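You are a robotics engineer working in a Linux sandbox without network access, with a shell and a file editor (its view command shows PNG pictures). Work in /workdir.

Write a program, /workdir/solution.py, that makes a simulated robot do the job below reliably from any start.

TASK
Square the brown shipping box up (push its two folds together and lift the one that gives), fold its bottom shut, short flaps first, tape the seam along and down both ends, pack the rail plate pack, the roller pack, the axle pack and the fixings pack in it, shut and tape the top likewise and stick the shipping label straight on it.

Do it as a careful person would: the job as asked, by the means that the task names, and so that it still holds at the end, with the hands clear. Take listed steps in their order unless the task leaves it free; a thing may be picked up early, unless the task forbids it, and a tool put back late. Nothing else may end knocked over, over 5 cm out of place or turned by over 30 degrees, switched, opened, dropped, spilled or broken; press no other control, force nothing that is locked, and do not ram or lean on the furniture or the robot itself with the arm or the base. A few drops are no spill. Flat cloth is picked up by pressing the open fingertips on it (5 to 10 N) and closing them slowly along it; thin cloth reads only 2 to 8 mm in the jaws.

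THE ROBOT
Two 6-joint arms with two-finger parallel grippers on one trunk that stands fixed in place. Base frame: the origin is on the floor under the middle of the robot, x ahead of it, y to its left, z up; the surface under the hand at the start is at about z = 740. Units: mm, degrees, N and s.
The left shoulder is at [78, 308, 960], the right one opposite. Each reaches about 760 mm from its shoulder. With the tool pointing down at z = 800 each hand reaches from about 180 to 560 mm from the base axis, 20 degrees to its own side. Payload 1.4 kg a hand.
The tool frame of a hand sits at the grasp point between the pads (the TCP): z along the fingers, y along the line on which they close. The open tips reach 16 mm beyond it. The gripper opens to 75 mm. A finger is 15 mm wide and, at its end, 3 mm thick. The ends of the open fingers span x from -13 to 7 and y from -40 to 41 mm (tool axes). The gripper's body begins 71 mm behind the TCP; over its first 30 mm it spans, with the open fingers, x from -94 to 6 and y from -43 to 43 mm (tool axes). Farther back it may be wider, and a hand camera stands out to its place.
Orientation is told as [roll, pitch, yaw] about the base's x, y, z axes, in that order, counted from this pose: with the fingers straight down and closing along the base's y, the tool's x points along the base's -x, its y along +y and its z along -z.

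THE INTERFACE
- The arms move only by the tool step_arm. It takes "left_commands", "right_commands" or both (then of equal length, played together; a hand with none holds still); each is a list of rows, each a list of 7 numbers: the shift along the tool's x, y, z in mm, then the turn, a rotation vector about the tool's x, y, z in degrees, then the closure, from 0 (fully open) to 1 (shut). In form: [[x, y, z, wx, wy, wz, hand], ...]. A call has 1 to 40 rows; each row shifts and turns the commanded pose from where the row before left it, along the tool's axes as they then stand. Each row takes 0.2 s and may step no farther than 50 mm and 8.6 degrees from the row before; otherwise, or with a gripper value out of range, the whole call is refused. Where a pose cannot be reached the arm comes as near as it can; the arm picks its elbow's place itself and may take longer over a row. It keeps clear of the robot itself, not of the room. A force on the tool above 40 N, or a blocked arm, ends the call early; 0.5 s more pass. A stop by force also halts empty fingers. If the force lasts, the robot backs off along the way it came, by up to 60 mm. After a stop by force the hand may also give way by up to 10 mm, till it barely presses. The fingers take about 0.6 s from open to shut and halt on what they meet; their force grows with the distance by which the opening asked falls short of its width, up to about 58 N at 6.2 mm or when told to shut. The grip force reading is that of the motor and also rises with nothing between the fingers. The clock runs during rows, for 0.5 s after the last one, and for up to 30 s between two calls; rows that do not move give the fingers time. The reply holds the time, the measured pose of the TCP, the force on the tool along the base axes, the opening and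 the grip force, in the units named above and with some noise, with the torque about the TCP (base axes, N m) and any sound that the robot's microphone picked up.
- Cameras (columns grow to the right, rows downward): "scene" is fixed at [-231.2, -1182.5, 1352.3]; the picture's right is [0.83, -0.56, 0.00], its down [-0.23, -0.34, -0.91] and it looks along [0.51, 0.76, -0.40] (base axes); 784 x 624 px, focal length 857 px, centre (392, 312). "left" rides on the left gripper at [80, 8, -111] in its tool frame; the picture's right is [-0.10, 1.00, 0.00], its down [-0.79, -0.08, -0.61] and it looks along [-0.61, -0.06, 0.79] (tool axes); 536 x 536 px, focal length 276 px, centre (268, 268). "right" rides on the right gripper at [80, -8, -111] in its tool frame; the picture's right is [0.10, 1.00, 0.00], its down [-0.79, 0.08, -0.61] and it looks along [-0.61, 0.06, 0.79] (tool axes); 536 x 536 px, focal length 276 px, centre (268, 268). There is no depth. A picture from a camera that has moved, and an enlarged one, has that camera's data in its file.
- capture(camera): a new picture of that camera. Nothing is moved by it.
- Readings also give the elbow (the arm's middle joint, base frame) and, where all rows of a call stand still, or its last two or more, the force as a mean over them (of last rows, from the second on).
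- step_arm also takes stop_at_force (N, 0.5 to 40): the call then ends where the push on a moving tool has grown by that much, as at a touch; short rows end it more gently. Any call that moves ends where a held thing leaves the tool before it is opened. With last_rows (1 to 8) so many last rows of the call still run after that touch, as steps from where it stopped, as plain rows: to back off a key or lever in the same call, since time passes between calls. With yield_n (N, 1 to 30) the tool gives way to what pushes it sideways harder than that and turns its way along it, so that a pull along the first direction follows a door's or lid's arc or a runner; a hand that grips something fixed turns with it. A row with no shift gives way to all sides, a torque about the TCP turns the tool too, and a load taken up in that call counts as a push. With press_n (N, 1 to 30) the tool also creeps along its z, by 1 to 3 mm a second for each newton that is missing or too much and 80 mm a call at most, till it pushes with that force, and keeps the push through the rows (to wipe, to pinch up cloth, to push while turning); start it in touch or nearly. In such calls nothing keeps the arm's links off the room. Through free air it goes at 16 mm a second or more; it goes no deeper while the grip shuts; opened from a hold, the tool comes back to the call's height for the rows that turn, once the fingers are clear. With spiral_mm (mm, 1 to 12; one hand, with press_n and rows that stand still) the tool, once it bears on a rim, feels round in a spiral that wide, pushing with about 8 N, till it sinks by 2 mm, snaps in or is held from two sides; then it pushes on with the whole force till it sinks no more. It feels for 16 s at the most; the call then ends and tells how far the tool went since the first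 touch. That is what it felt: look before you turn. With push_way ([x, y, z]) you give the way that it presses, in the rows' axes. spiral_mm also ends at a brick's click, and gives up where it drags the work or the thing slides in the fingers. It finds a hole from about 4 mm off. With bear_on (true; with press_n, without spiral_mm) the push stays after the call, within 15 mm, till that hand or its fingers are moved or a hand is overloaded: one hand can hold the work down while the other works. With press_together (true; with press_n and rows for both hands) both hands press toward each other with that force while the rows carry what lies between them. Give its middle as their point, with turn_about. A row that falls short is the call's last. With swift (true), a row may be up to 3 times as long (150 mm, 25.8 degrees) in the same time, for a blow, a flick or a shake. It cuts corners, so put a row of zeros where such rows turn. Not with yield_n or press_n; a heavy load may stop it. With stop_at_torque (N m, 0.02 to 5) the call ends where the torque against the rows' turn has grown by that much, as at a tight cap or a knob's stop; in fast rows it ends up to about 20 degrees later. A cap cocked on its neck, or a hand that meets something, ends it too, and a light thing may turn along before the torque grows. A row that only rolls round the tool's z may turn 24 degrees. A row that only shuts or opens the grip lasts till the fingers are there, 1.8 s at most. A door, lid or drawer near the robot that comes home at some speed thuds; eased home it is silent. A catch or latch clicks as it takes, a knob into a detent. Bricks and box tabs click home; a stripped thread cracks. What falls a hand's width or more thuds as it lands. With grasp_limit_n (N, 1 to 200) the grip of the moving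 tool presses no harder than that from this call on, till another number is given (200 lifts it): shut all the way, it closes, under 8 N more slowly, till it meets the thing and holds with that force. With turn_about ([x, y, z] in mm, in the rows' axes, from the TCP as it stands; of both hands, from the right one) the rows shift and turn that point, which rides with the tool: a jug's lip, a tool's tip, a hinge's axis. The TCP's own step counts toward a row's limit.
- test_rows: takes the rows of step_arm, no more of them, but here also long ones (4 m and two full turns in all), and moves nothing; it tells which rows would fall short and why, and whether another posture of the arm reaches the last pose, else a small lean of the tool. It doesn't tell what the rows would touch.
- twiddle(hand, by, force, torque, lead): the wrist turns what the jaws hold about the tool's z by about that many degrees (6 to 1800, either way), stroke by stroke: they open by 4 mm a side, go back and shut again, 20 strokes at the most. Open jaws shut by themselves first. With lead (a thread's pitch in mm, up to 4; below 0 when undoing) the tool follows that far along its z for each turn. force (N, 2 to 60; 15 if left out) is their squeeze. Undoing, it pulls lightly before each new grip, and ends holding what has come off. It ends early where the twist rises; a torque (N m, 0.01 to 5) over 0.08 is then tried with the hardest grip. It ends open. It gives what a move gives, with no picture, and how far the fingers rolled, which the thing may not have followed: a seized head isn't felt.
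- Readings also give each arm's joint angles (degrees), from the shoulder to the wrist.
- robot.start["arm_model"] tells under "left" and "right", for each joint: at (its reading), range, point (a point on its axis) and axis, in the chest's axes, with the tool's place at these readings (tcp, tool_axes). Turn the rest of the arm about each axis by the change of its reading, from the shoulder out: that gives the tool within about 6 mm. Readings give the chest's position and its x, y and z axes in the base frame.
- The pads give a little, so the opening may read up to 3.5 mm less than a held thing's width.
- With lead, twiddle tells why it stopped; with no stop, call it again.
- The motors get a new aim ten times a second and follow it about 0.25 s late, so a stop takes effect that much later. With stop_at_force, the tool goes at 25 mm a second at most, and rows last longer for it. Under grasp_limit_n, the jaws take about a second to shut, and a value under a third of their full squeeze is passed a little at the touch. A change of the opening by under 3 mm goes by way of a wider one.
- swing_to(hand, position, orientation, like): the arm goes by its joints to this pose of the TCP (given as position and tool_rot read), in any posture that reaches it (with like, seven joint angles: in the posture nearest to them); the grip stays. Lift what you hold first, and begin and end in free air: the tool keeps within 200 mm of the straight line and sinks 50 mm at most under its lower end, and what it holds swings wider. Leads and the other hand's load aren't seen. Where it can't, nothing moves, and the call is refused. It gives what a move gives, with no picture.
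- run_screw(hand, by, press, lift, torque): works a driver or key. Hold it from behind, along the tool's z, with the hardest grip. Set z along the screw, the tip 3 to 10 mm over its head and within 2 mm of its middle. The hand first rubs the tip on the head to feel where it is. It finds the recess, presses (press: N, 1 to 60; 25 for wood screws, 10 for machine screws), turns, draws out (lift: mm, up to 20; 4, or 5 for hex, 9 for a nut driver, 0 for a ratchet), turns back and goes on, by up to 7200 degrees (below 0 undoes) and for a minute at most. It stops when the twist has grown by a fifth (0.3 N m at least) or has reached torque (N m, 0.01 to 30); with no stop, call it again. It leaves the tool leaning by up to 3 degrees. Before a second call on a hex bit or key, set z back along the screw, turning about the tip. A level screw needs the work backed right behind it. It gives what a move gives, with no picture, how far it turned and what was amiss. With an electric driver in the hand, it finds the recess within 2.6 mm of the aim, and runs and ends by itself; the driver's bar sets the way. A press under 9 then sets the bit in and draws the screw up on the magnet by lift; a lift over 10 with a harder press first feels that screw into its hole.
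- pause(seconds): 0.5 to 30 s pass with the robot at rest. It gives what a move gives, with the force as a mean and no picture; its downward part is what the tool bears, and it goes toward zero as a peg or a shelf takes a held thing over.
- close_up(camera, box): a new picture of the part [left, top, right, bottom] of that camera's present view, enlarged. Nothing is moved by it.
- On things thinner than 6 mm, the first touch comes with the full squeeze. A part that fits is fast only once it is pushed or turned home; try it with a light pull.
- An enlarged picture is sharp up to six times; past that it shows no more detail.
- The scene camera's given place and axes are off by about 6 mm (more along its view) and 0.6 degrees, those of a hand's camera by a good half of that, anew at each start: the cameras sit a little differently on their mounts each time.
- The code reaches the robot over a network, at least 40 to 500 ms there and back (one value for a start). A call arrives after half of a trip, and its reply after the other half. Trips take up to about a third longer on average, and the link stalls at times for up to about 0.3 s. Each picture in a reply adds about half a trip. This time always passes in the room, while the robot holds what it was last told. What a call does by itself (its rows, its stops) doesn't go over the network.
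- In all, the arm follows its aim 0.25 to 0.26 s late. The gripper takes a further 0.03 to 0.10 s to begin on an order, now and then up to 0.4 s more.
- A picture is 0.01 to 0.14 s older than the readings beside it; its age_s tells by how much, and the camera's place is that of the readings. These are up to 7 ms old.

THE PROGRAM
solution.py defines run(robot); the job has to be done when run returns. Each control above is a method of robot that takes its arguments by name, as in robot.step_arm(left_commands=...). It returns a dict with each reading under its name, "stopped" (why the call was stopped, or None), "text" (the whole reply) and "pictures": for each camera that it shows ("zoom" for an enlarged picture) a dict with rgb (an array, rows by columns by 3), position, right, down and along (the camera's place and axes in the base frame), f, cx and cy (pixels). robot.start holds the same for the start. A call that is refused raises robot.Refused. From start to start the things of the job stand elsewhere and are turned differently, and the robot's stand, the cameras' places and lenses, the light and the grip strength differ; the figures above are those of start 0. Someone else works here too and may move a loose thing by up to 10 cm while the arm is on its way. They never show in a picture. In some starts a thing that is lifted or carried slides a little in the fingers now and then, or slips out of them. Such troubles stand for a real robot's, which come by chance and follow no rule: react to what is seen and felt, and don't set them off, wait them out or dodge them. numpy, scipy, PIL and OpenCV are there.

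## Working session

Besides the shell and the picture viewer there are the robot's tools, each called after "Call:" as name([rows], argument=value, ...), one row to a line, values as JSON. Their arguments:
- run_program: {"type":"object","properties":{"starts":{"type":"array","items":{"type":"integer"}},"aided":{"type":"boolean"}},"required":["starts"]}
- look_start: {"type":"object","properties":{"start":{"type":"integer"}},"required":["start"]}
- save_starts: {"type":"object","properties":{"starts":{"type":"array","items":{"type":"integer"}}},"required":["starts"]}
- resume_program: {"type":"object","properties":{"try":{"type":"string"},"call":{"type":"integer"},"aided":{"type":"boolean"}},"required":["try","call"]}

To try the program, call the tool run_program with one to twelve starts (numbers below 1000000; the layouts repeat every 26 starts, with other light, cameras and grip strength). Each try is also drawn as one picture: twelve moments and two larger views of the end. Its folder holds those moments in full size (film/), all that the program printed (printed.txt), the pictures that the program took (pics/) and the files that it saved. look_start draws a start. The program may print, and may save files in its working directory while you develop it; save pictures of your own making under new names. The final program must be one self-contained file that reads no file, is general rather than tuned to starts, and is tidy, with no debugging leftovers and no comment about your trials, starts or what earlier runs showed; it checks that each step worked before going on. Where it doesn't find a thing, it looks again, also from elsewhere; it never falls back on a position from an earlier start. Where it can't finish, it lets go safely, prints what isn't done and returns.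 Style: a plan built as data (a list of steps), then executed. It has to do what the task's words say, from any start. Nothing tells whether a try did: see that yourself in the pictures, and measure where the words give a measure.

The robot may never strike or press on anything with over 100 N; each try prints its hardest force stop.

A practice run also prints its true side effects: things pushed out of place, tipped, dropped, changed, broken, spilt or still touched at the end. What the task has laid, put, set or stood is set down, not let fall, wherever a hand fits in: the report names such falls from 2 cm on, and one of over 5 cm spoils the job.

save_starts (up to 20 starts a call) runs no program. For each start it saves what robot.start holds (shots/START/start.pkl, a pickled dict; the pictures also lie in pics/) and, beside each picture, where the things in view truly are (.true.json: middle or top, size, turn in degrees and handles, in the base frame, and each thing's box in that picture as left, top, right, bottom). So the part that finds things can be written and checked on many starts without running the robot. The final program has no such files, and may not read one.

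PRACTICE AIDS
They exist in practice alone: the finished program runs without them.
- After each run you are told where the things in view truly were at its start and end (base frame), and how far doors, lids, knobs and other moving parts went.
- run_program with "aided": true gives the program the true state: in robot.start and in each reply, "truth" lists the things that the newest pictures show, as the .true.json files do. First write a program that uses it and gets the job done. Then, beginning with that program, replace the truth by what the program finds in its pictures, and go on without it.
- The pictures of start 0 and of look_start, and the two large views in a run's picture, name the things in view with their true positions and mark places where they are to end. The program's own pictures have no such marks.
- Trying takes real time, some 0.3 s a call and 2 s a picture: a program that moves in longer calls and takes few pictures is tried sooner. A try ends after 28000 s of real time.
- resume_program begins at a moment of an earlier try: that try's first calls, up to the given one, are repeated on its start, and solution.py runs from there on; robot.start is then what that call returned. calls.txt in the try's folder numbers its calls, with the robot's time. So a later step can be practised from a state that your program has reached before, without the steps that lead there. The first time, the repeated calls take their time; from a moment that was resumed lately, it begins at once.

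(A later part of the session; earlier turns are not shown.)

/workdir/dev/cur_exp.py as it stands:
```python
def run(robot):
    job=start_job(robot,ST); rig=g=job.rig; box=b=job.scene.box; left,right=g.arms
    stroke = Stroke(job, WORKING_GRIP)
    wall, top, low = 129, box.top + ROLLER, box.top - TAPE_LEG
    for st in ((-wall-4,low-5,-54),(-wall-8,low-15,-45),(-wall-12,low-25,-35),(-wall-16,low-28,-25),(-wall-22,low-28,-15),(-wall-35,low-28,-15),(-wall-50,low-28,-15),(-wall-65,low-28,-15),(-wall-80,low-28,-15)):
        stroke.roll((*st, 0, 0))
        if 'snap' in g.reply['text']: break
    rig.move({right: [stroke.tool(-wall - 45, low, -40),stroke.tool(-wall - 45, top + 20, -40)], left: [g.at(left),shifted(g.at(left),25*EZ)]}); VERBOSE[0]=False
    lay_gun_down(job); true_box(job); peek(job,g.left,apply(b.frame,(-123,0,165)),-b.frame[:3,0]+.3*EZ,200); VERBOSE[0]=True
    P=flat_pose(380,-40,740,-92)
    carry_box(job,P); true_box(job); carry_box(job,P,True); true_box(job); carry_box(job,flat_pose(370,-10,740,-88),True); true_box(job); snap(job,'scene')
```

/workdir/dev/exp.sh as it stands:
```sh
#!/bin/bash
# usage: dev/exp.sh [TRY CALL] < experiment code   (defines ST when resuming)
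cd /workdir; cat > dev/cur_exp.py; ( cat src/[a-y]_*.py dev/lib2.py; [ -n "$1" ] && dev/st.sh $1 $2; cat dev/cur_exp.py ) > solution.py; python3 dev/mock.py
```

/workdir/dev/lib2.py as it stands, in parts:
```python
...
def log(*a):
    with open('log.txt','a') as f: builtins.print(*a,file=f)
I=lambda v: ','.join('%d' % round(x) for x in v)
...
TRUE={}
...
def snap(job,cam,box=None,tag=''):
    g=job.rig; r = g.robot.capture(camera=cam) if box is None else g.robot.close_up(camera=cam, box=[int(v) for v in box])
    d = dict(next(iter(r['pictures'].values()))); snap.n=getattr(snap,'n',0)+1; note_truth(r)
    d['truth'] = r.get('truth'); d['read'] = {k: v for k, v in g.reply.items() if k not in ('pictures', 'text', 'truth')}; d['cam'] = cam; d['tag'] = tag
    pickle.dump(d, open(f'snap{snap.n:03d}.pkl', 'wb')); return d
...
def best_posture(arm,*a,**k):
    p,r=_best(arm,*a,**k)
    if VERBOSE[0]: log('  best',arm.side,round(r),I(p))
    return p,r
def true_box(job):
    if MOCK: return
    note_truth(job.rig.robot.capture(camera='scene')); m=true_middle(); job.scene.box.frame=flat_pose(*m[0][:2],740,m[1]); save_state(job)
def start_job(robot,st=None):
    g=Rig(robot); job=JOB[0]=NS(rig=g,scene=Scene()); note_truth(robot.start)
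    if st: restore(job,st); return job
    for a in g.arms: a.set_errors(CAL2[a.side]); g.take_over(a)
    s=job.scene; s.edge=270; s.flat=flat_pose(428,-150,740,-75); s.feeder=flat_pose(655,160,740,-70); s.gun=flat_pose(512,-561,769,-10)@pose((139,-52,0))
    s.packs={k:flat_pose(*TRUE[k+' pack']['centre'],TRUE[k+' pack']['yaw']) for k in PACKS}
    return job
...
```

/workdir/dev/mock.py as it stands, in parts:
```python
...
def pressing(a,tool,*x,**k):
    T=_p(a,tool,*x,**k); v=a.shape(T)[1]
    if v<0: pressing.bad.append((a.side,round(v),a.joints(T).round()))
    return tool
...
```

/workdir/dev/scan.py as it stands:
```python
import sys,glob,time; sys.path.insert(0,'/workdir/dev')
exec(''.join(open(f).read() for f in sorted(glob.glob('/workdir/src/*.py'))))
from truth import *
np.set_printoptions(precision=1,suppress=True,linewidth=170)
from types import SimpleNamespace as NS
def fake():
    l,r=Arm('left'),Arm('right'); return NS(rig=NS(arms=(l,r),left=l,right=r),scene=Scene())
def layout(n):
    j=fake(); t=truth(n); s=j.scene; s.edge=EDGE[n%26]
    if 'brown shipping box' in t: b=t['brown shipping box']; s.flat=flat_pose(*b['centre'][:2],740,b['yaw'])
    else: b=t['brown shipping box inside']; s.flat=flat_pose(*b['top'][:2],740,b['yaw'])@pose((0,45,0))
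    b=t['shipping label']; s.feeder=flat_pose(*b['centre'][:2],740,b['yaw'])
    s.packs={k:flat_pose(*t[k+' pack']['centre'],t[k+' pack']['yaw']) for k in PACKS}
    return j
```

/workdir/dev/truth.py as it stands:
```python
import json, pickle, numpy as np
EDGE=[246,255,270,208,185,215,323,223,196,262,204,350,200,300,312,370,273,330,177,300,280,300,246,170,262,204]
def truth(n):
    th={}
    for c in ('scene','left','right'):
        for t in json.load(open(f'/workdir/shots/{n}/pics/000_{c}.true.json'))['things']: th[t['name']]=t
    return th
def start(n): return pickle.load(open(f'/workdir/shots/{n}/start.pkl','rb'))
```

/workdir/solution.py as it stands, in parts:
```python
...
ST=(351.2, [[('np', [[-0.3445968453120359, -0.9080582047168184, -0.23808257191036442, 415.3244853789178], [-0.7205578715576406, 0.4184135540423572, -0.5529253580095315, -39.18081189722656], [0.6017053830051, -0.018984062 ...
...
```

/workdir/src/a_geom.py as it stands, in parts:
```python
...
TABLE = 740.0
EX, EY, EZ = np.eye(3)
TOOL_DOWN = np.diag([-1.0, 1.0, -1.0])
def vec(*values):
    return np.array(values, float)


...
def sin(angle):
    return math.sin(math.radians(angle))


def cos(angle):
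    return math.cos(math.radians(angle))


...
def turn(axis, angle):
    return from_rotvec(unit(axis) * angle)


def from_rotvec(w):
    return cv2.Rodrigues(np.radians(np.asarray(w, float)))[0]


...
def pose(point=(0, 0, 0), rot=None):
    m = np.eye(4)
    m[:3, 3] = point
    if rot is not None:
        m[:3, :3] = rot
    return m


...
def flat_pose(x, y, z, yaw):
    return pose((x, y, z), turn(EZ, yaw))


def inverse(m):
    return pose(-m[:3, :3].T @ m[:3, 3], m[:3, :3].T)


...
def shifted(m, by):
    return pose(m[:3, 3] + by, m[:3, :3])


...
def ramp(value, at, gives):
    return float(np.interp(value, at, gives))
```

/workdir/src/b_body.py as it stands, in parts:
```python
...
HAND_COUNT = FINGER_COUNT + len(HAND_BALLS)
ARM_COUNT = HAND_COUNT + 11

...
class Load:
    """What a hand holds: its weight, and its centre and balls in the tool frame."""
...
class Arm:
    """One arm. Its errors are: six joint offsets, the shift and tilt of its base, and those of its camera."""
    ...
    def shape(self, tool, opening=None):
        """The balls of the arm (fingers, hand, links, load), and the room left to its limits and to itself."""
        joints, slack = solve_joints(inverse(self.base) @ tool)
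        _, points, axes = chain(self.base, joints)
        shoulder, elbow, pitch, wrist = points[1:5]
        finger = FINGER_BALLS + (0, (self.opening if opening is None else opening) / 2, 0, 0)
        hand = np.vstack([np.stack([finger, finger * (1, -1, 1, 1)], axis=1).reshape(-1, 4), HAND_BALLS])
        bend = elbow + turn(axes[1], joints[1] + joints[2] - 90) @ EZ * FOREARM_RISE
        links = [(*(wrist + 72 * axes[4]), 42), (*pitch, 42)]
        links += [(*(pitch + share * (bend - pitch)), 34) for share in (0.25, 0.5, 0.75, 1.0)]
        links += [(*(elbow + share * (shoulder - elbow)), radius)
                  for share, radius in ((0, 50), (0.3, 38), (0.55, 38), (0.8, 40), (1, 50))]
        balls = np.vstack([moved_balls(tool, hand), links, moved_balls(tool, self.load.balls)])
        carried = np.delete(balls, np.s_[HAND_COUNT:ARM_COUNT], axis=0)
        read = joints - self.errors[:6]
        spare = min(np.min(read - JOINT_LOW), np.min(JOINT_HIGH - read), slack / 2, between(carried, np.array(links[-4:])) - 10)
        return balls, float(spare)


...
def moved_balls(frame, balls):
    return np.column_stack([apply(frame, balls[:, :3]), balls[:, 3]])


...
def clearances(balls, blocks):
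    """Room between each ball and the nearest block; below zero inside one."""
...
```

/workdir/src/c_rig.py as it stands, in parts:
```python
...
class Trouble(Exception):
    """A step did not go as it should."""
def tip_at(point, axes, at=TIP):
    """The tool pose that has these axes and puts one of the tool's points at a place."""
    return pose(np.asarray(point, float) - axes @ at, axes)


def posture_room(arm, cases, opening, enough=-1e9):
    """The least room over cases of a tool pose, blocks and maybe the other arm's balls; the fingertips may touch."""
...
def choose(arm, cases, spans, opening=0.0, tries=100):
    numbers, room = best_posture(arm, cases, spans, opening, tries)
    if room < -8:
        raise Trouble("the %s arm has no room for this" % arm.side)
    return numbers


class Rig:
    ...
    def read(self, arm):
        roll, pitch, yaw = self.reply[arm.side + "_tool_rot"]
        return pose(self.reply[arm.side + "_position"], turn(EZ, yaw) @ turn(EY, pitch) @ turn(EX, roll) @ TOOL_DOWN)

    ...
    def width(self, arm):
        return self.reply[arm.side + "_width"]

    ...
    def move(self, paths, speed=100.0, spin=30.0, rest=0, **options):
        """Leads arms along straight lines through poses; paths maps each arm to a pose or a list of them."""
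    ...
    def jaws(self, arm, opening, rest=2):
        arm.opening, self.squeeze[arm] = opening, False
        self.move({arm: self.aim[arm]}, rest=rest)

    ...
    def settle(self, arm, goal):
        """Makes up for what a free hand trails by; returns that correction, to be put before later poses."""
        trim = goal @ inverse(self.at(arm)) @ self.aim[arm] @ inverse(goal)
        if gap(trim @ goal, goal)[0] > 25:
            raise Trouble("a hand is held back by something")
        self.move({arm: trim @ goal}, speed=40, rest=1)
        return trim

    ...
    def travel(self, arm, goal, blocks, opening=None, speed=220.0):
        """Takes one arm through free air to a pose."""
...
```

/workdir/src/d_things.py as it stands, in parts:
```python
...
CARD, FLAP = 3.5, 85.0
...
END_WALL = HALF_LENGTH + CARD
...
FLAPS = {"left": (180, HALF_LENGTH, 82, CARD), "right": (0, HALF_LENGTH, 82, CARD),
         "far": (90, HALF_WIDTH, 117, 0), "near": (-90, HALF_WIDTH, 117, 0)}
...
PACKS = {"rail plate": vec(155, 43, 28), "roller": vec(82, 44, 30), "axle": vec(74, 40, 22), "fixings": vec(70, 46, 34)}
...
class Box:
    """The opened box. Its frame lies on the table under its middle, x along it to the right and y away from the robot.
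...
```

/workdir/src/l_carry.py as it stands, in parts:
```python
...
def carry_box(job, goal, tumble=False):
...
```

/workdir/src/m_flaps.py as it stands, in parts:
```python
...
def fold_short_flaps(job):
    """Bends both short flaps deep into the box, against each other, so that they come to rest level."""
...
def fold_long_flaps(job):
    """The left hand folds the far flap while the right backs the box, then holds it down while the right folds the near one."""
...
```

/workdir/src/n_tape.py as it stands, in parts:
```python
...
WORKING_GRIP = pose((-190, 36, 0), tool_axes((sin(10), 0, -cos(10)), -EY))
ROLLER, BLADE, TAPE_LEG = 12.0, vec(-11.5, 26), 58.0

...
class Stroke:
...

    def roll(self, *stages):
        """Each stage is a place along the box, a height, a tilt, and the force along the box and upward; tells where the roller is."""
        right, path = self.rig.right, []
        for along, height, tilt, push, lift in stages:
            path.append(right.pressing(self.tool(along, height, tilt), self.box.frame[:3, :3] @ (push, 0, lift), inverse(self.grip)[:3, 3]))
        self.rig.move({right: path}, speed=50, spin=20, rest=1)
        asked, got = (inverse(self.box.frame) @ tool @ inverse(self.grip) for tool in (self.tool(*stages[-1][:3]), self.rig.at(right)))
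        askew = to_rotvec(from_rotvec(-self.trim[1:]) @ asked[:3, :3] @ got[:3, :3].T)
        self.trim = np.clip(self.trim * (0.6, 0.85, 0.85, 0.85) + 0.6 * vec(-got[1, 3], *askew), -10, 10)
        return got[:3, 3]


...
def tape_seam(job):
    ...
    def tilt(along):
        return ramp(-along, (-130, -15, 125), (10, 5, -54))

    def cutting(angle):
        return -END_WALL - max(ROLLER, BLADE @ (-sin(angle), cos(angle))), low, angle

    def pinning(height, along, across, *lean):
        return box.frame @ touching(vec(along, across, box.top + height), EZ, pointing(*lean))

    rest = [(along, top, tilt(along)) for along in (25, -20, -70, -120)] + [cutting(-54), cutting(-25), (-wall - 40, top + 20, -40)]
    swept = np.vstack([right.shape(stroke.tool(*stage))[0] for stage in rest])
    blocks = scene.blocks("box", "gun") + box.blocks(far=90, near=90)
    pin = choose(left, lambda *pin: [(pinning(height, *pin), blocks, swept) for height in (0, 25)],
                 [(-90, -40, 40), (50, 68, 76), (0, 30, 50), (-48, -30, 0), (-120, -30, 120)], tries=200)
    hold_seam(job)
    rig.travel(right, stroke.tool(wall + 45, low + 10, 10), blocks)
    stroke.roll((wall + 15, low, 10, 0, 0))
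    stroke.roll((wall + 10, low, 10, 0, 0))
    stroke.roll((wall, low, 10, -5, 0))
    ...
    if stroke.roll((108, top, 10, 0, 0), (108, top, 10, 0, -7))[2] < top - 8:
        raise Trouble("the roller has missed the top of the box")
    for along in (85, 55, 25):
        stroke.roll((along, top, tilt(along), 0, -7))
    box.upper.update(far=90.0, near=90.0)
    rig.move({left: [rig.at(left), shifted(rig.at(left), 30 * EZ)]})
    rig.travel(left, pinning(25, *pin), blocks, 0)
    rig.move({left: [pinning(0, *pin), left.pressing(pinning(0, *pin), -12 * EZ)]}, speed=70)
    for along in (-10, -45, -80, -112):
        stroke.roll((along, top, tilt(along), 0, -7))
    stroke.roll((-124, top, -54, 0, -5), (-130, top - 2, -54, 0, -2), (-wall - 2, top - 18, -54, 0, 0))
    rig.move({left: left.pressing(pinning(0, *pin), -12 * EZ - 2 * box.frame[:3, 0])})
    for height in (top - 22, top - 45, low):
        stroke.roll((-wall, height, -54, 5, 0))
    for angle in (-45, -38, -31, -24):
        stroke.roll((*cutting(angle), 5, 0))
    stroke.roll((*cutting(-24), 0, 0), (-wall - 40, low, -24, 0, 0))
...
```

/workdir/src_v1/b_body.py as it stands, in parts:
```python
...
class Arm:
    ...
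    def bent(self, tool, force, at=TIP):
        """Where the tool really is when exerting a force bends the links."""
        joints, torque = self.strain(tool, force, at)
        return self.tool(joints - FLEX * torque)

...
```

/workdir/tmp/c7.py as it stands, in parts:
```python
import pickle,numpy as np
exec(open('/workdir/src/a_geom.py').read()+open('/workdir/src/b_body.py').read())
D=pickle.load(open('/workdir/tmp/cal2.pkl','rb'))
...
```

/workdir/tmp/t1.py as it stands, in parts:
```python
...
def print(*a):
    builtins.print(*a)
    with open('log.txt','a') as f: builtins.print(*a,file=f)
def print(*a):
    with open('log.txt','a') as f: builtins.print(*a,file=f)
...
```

View /workdir/tmp/m1.png

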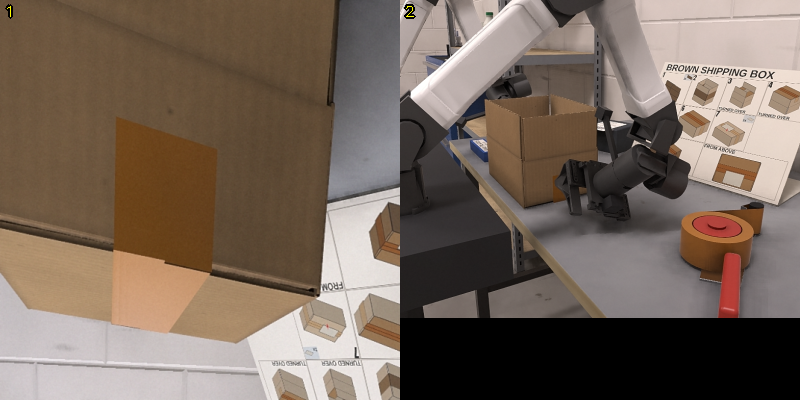

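```bash
cd /workdir
python3 - <<'E'
p='/workdir/src/n_tape.py'; s=open(p).read()
a=s.index('    for along in (-10, -45, -80, -112):')
s=s[:a]+'''    for along in (-10, -45, -80, -110, -128):
        stroke.roll((along, top, tilt(along), 0, -7))
    for along in (-140, -148, -156, -164):
        if stroke.roll((along, top - 8, -54, 0, -3))[2] < top - 9:
            break
    else:
        raise Trouble("the roller does not get over the box's far end")
    stroke.roll((-wall, top - 22, -54, 0, 0))
    bracing = {left: left.pressing(pinning(0, *pin), -16 * EZ - 2.5 * box.frame[:3, 0])}
    for height in (top - 22, top - 48, low - 5):
        stroke.roll((-wall, height, -54, 4.5, 0), also=bracing)
    rig.move({right: [stroke.tool(*stage) for stage in leaving], left: left.pressing(pinning(0, *pin), -12 * EZ)})
    rig.move({left: [pinning(0, *pin), pinning(25, *pin)]})


'''
s=s.replace('''    def cutting(angle):
        return -END_WALL - max(ROLLER, BLADE @ (-sin(angle), cos(angle))), low, angle

''','').replace('''    rest = [(along, top, tilt(along)) for along in (25, -20, -70, -120)] + [cutting(-54), cutting(-25), (-wall - 40, top + 20, -40)]
''','''    leaving = [(-wall, low, -54), (-wall - 50, low, -40), (-wall - 50, top + 25, -40)]
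    rest = [(along, top, tilt(along)) for along in (25, -20, -70, -120)] + leaving
''').replace("ROLLER, BLADE, TAPE_LEG = 12.0, vec(-11.5, 26), 58.0","ROLLER, TAPE_LEG = 12.0, 60.0")
s=s.replace("def roll(self, *stages):","def roll(self, *stages, also=()):").replace("self.rig.move({right: path}, speed=50","self.rig.move({right: path, **dict(also)}, speed=50")
open(p,'w').write(s)
E
cat > src/o_packs.py <<'E'
# ---------------------------------------------------------------- the packs
# They go into the middle of the box in two stacks, where they leave the short flaps room to be bent.

STACKS = {"rail plate": (27, None), "roller": (-27, None), "axle": (-27, "roller"), "fixings": (27, "rail plate")}


def pack_grip(name, flip, tilt, lean=0.0):
    """The tool's pose, in a pack's frame, when it holds the pack across its width."""
    return tip_at((8 - PACKS[name][2] / 2) * EZ, turn(EZ, 180 * flip) @ turn(EX, lean) @ turn(EY, -tilt) @ TOOL_DOWN)


def put_in_box(job, name):
    rig, scene, box, left = job.rig, job.scene, job.scene.box, job.rig.left
    across, under = STACKS[name]
    size = PACKS[name]
    place = box.frame @ pose((0, across, 2 * CARD + size[2] / 2 + (PACKS[under][2] if under else 0)))
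    rise = box.top + FLAP + 25 - (place[2, 3] - TABLE - size[2] / 2)
    blocks = scene.blocks(name)

    def lowering(share, tilt, lean_x, lean_y):
        lean = from_rotvec(vec(-lean_y, lean_x, 0) * ramp(share, (0.3, 1), (0, 1)))
        return place @ pose((0, -across * ramp(share, (0, 0.5), (0, 0.6)), share * rise), lean) @ pack_grip(name, 0, tilt)

    posture = choose(left, lambda *posture: [(lowering(share, *posture), blocks) for share in (0, 1, 0.3, 0.65)],
                     [(-6, 0, 10), (-25, 0, 5), (-20, 0, 5)], size[1] + 12)
    grips = [scene.packs[name] @ pack_grip(name, flip, posture[0]) for flip in (0, 1)]
    tool = max(grips, key=lambda tool: posture_room(left, [(tool, blocks), (shifted(tool, 60 * EZ), blocks)], 70))
    rig.travel(left, shifted(tool, 60 * EZ), scene.blocks(), 70)
    rig.move({left: tool}, rest=1)
    rig.grip(left, 30)
    del scene.packs[name]
    grip = pack_grip(name, 0, posture[0])
    left.load = Load(0, (0, 0, 0), moved_balls(inverse(grip), np.array([(x * (size[0] - 40) / 2, 0, 0, 26) for x in (-1, 0, 1)])))
    rig.move({left: shifted(tool, 60 * EZ)}, rest=1)
    rig.travel(left, lowering(1, *posture), blocks)
    rig.move({left: [lowering(share, *posture) for share in (0.8, 0.6)]}, rest=1)
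    trim = rig.settle(left, lowering(0.6, *posture))
    rig.move({left: [trim @ lowering(share, *posture) for share in (0.3, 0.1, -0.02)]}, speed=60, rest=1)
    left.load = Load()
    rig.move({left: lowering(0, *posture)})
    rig.jaws(left, size[1] + 12)
    rig.move({left: [lowering(share, *posture) for share in (0.15, 0.3, 0.6, 0.8, 1)]})
    scene.packed[name] = place


E
dev/exp.sh 050_start2 171 <<'E'
def run(robot):
    job=start_job(robot,ST); rig=g=job.rig; left,right=g.arms
    for n in PACKS:
        put_in_box(job,n); snap(job,'left'); log([(k[:4],I(TRUE[k+' pack']['centre']),TRUE[k+' pack']['yaw'],TRUE[k+' pack']['tilt']) for k in job.scene.packed])
    true_box(job); fold_short_flaps(job); true_box(job)
    carry_box(job,flat_pose(385,-150,740,-57)); true_box(job)
    fold_long_flaps(job); true_box(job)
E
```

```text
dir/solution.py", line 1026, in put_in_box
    posture = choose(left, lambda *posture: [(lowering(share, *posture), blocks) for share in (0, 1, 0.3, 0.65)],
                     [(-6, 0, 10), (-25, 0, 5), (-20, 0, 5)], size[1] + 12)
  File "/workdir/solution.py", line 338, in choose
    raise Trouble("the %s arm has no room for this" % arm.side)
solution.Trouble: the left arm has no room for this

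  best left -22 10,0,0
```

```bash
cd /workdir; python3 - <<'E'
p='/workdir/src/b_body.py'; s=open(p).read()
s=s.replace("links = [(*(wrist + 72 * axes[4]), 42), (*pitch, 42)]","links = [(*(wrist + 55 * axes[4]), 34), (*(wrist + 82 * axes[4]), 35), (*pitch, 42)]").replace("HAND_COUNT + 11","HAND_COUNT + 12")
open(p,'w').write(s)
E
cat > tmp/s4.py <<'E'
exec(open('/workdir/dev/scan.py').read())
SH=dict.fromkeys(FLAPS,90.); A=Arm('left')
for x,y,yaw in ((330,-30,-90),(370,-11,-90),(370,-11,-75),(420,-20,-88),(470,0,-85),(470,-60,-90),(470,40,-80)):
    b=Box(flat_pose(x,y,740,yaw),False,None,SH); bl=b.blocks(); print(x,y,yaw,end='')
    for v in (27,-27):
        def T(up,tilt,along,lean,yw): return b.frame@pose((along,v*(1-up/150),7+14+up),turn(EZ,yw))@tip_at((0,0,0),turn(EX,lean)@turn(EY,-tilt)@TOOL_DOWN)
        p,r=best_posture(A,lambda *p:[(T(up,*p),bl) for up in (0,40)],[(0,10,28),(-10,5,25),(-10,0,10),(-8,0,8)],56); bb,s=A.shape(T(0,*p),56); c=clearances(bb,bl); print(' | %d'%r,p.round(),np.argsort(c)[:4],np.sort(c)[:4].round(),round(s),end='')
    print()
E
python3 tmp/s4.py
```

```text
330 -30 -90 | 9 [12. 25.  8.  8.] [ 3 17 14  1] [11. 11. 12. 12.] 50 | 6 [12. 23. -1. -1.] [15 13 25 29] [8. 8. 9. 9.] 51
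370 -11 -90 | 10 [12. 25. 10.  8.] [ 3 17  1 25] [10. 10. 12. 14.] 46 | 7 [12. 25. -2.  2.] [13 25 29 15] [ 8. 10. 10. 10.] 48
370 -11 -75 | 7 [12. 25.  7. -3.] [29 25  3  1] [10. 10. 13. 13.] 42 | 5 [12. 23. -1.  2.] [13 22 29 15] [6. 8. 8. 8.] 48
420 -20 -88 | 10 [12. 25. 10.  8.] [ 3 17  1 25] [10. 10. 12. 14.] 25 | 7 [12. 25. -2.  2.] [13 15 25 22] [ 8. 10. 10. 11.] 27
470 0 -85 | 11 [11. 25. 10.  6.] [ 3 17  1 29] [10. 11. 12. 15.] 12 | 8 [12. 25. -3.  1.] [13 15 29 25] [ 9. 10. 10. 11.] 13
470 -60 -90 | 0 [17. 25. 10.  4.] [25  3  1 14] [ 3. 11. 11. 17.] 2 | 0 [12. 15.  4.  5.] [13 25 22 15] [2. 2. 2. 5.] 8
470 40 -80 | 10 [11. 24. 10.  8.] [ 3 17  1 14] [10. 11. 12. 14.] 23 | 8 [12. 25. -3.  3.] [13 25 29 15] [ 8. 11. 11. 11.] 25
```

```bash
cd /workdir; ls; wc -l src/*.py dev/*.py dev/*.sh
```

```text
dev
pics
runs
shots
solution.py
src
src_old
src_v1
start0
tmp
   115 src/a_geom.py
   175 src/b_body.py
   203 src/c_rig.py
    86 src/d_things.py
   102 src/k_square.py
    67 src/l_carry.py
   115 src/m_flaps.py
   139 src/n_tape.py
    45 src/o_packs.py
    24 dev/cal.py
     7 dev/cur_exp.py
    45 dev/fl.py
    71 dev/fl2.py
    22 dev/fl3.py
    48 dev/fl4.py
     8 dev/gun.py
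    34 dev/gun2.py
    13 dev/gun3.py
   117 dev/lib0.py
    84 dev/lib1.py
   111 dev/lib2.py
    50 dev/mock.py
    18 dev/montage.py
    21 dev/qt.py
    14 dev/scan.py
    55 dev/sq.py
     8 dev/truth.py
    42 dev/vis.py
     3 dev/exp.sh
     9 dev/show.sh
     7 dev/st.sh
  1858 total
```

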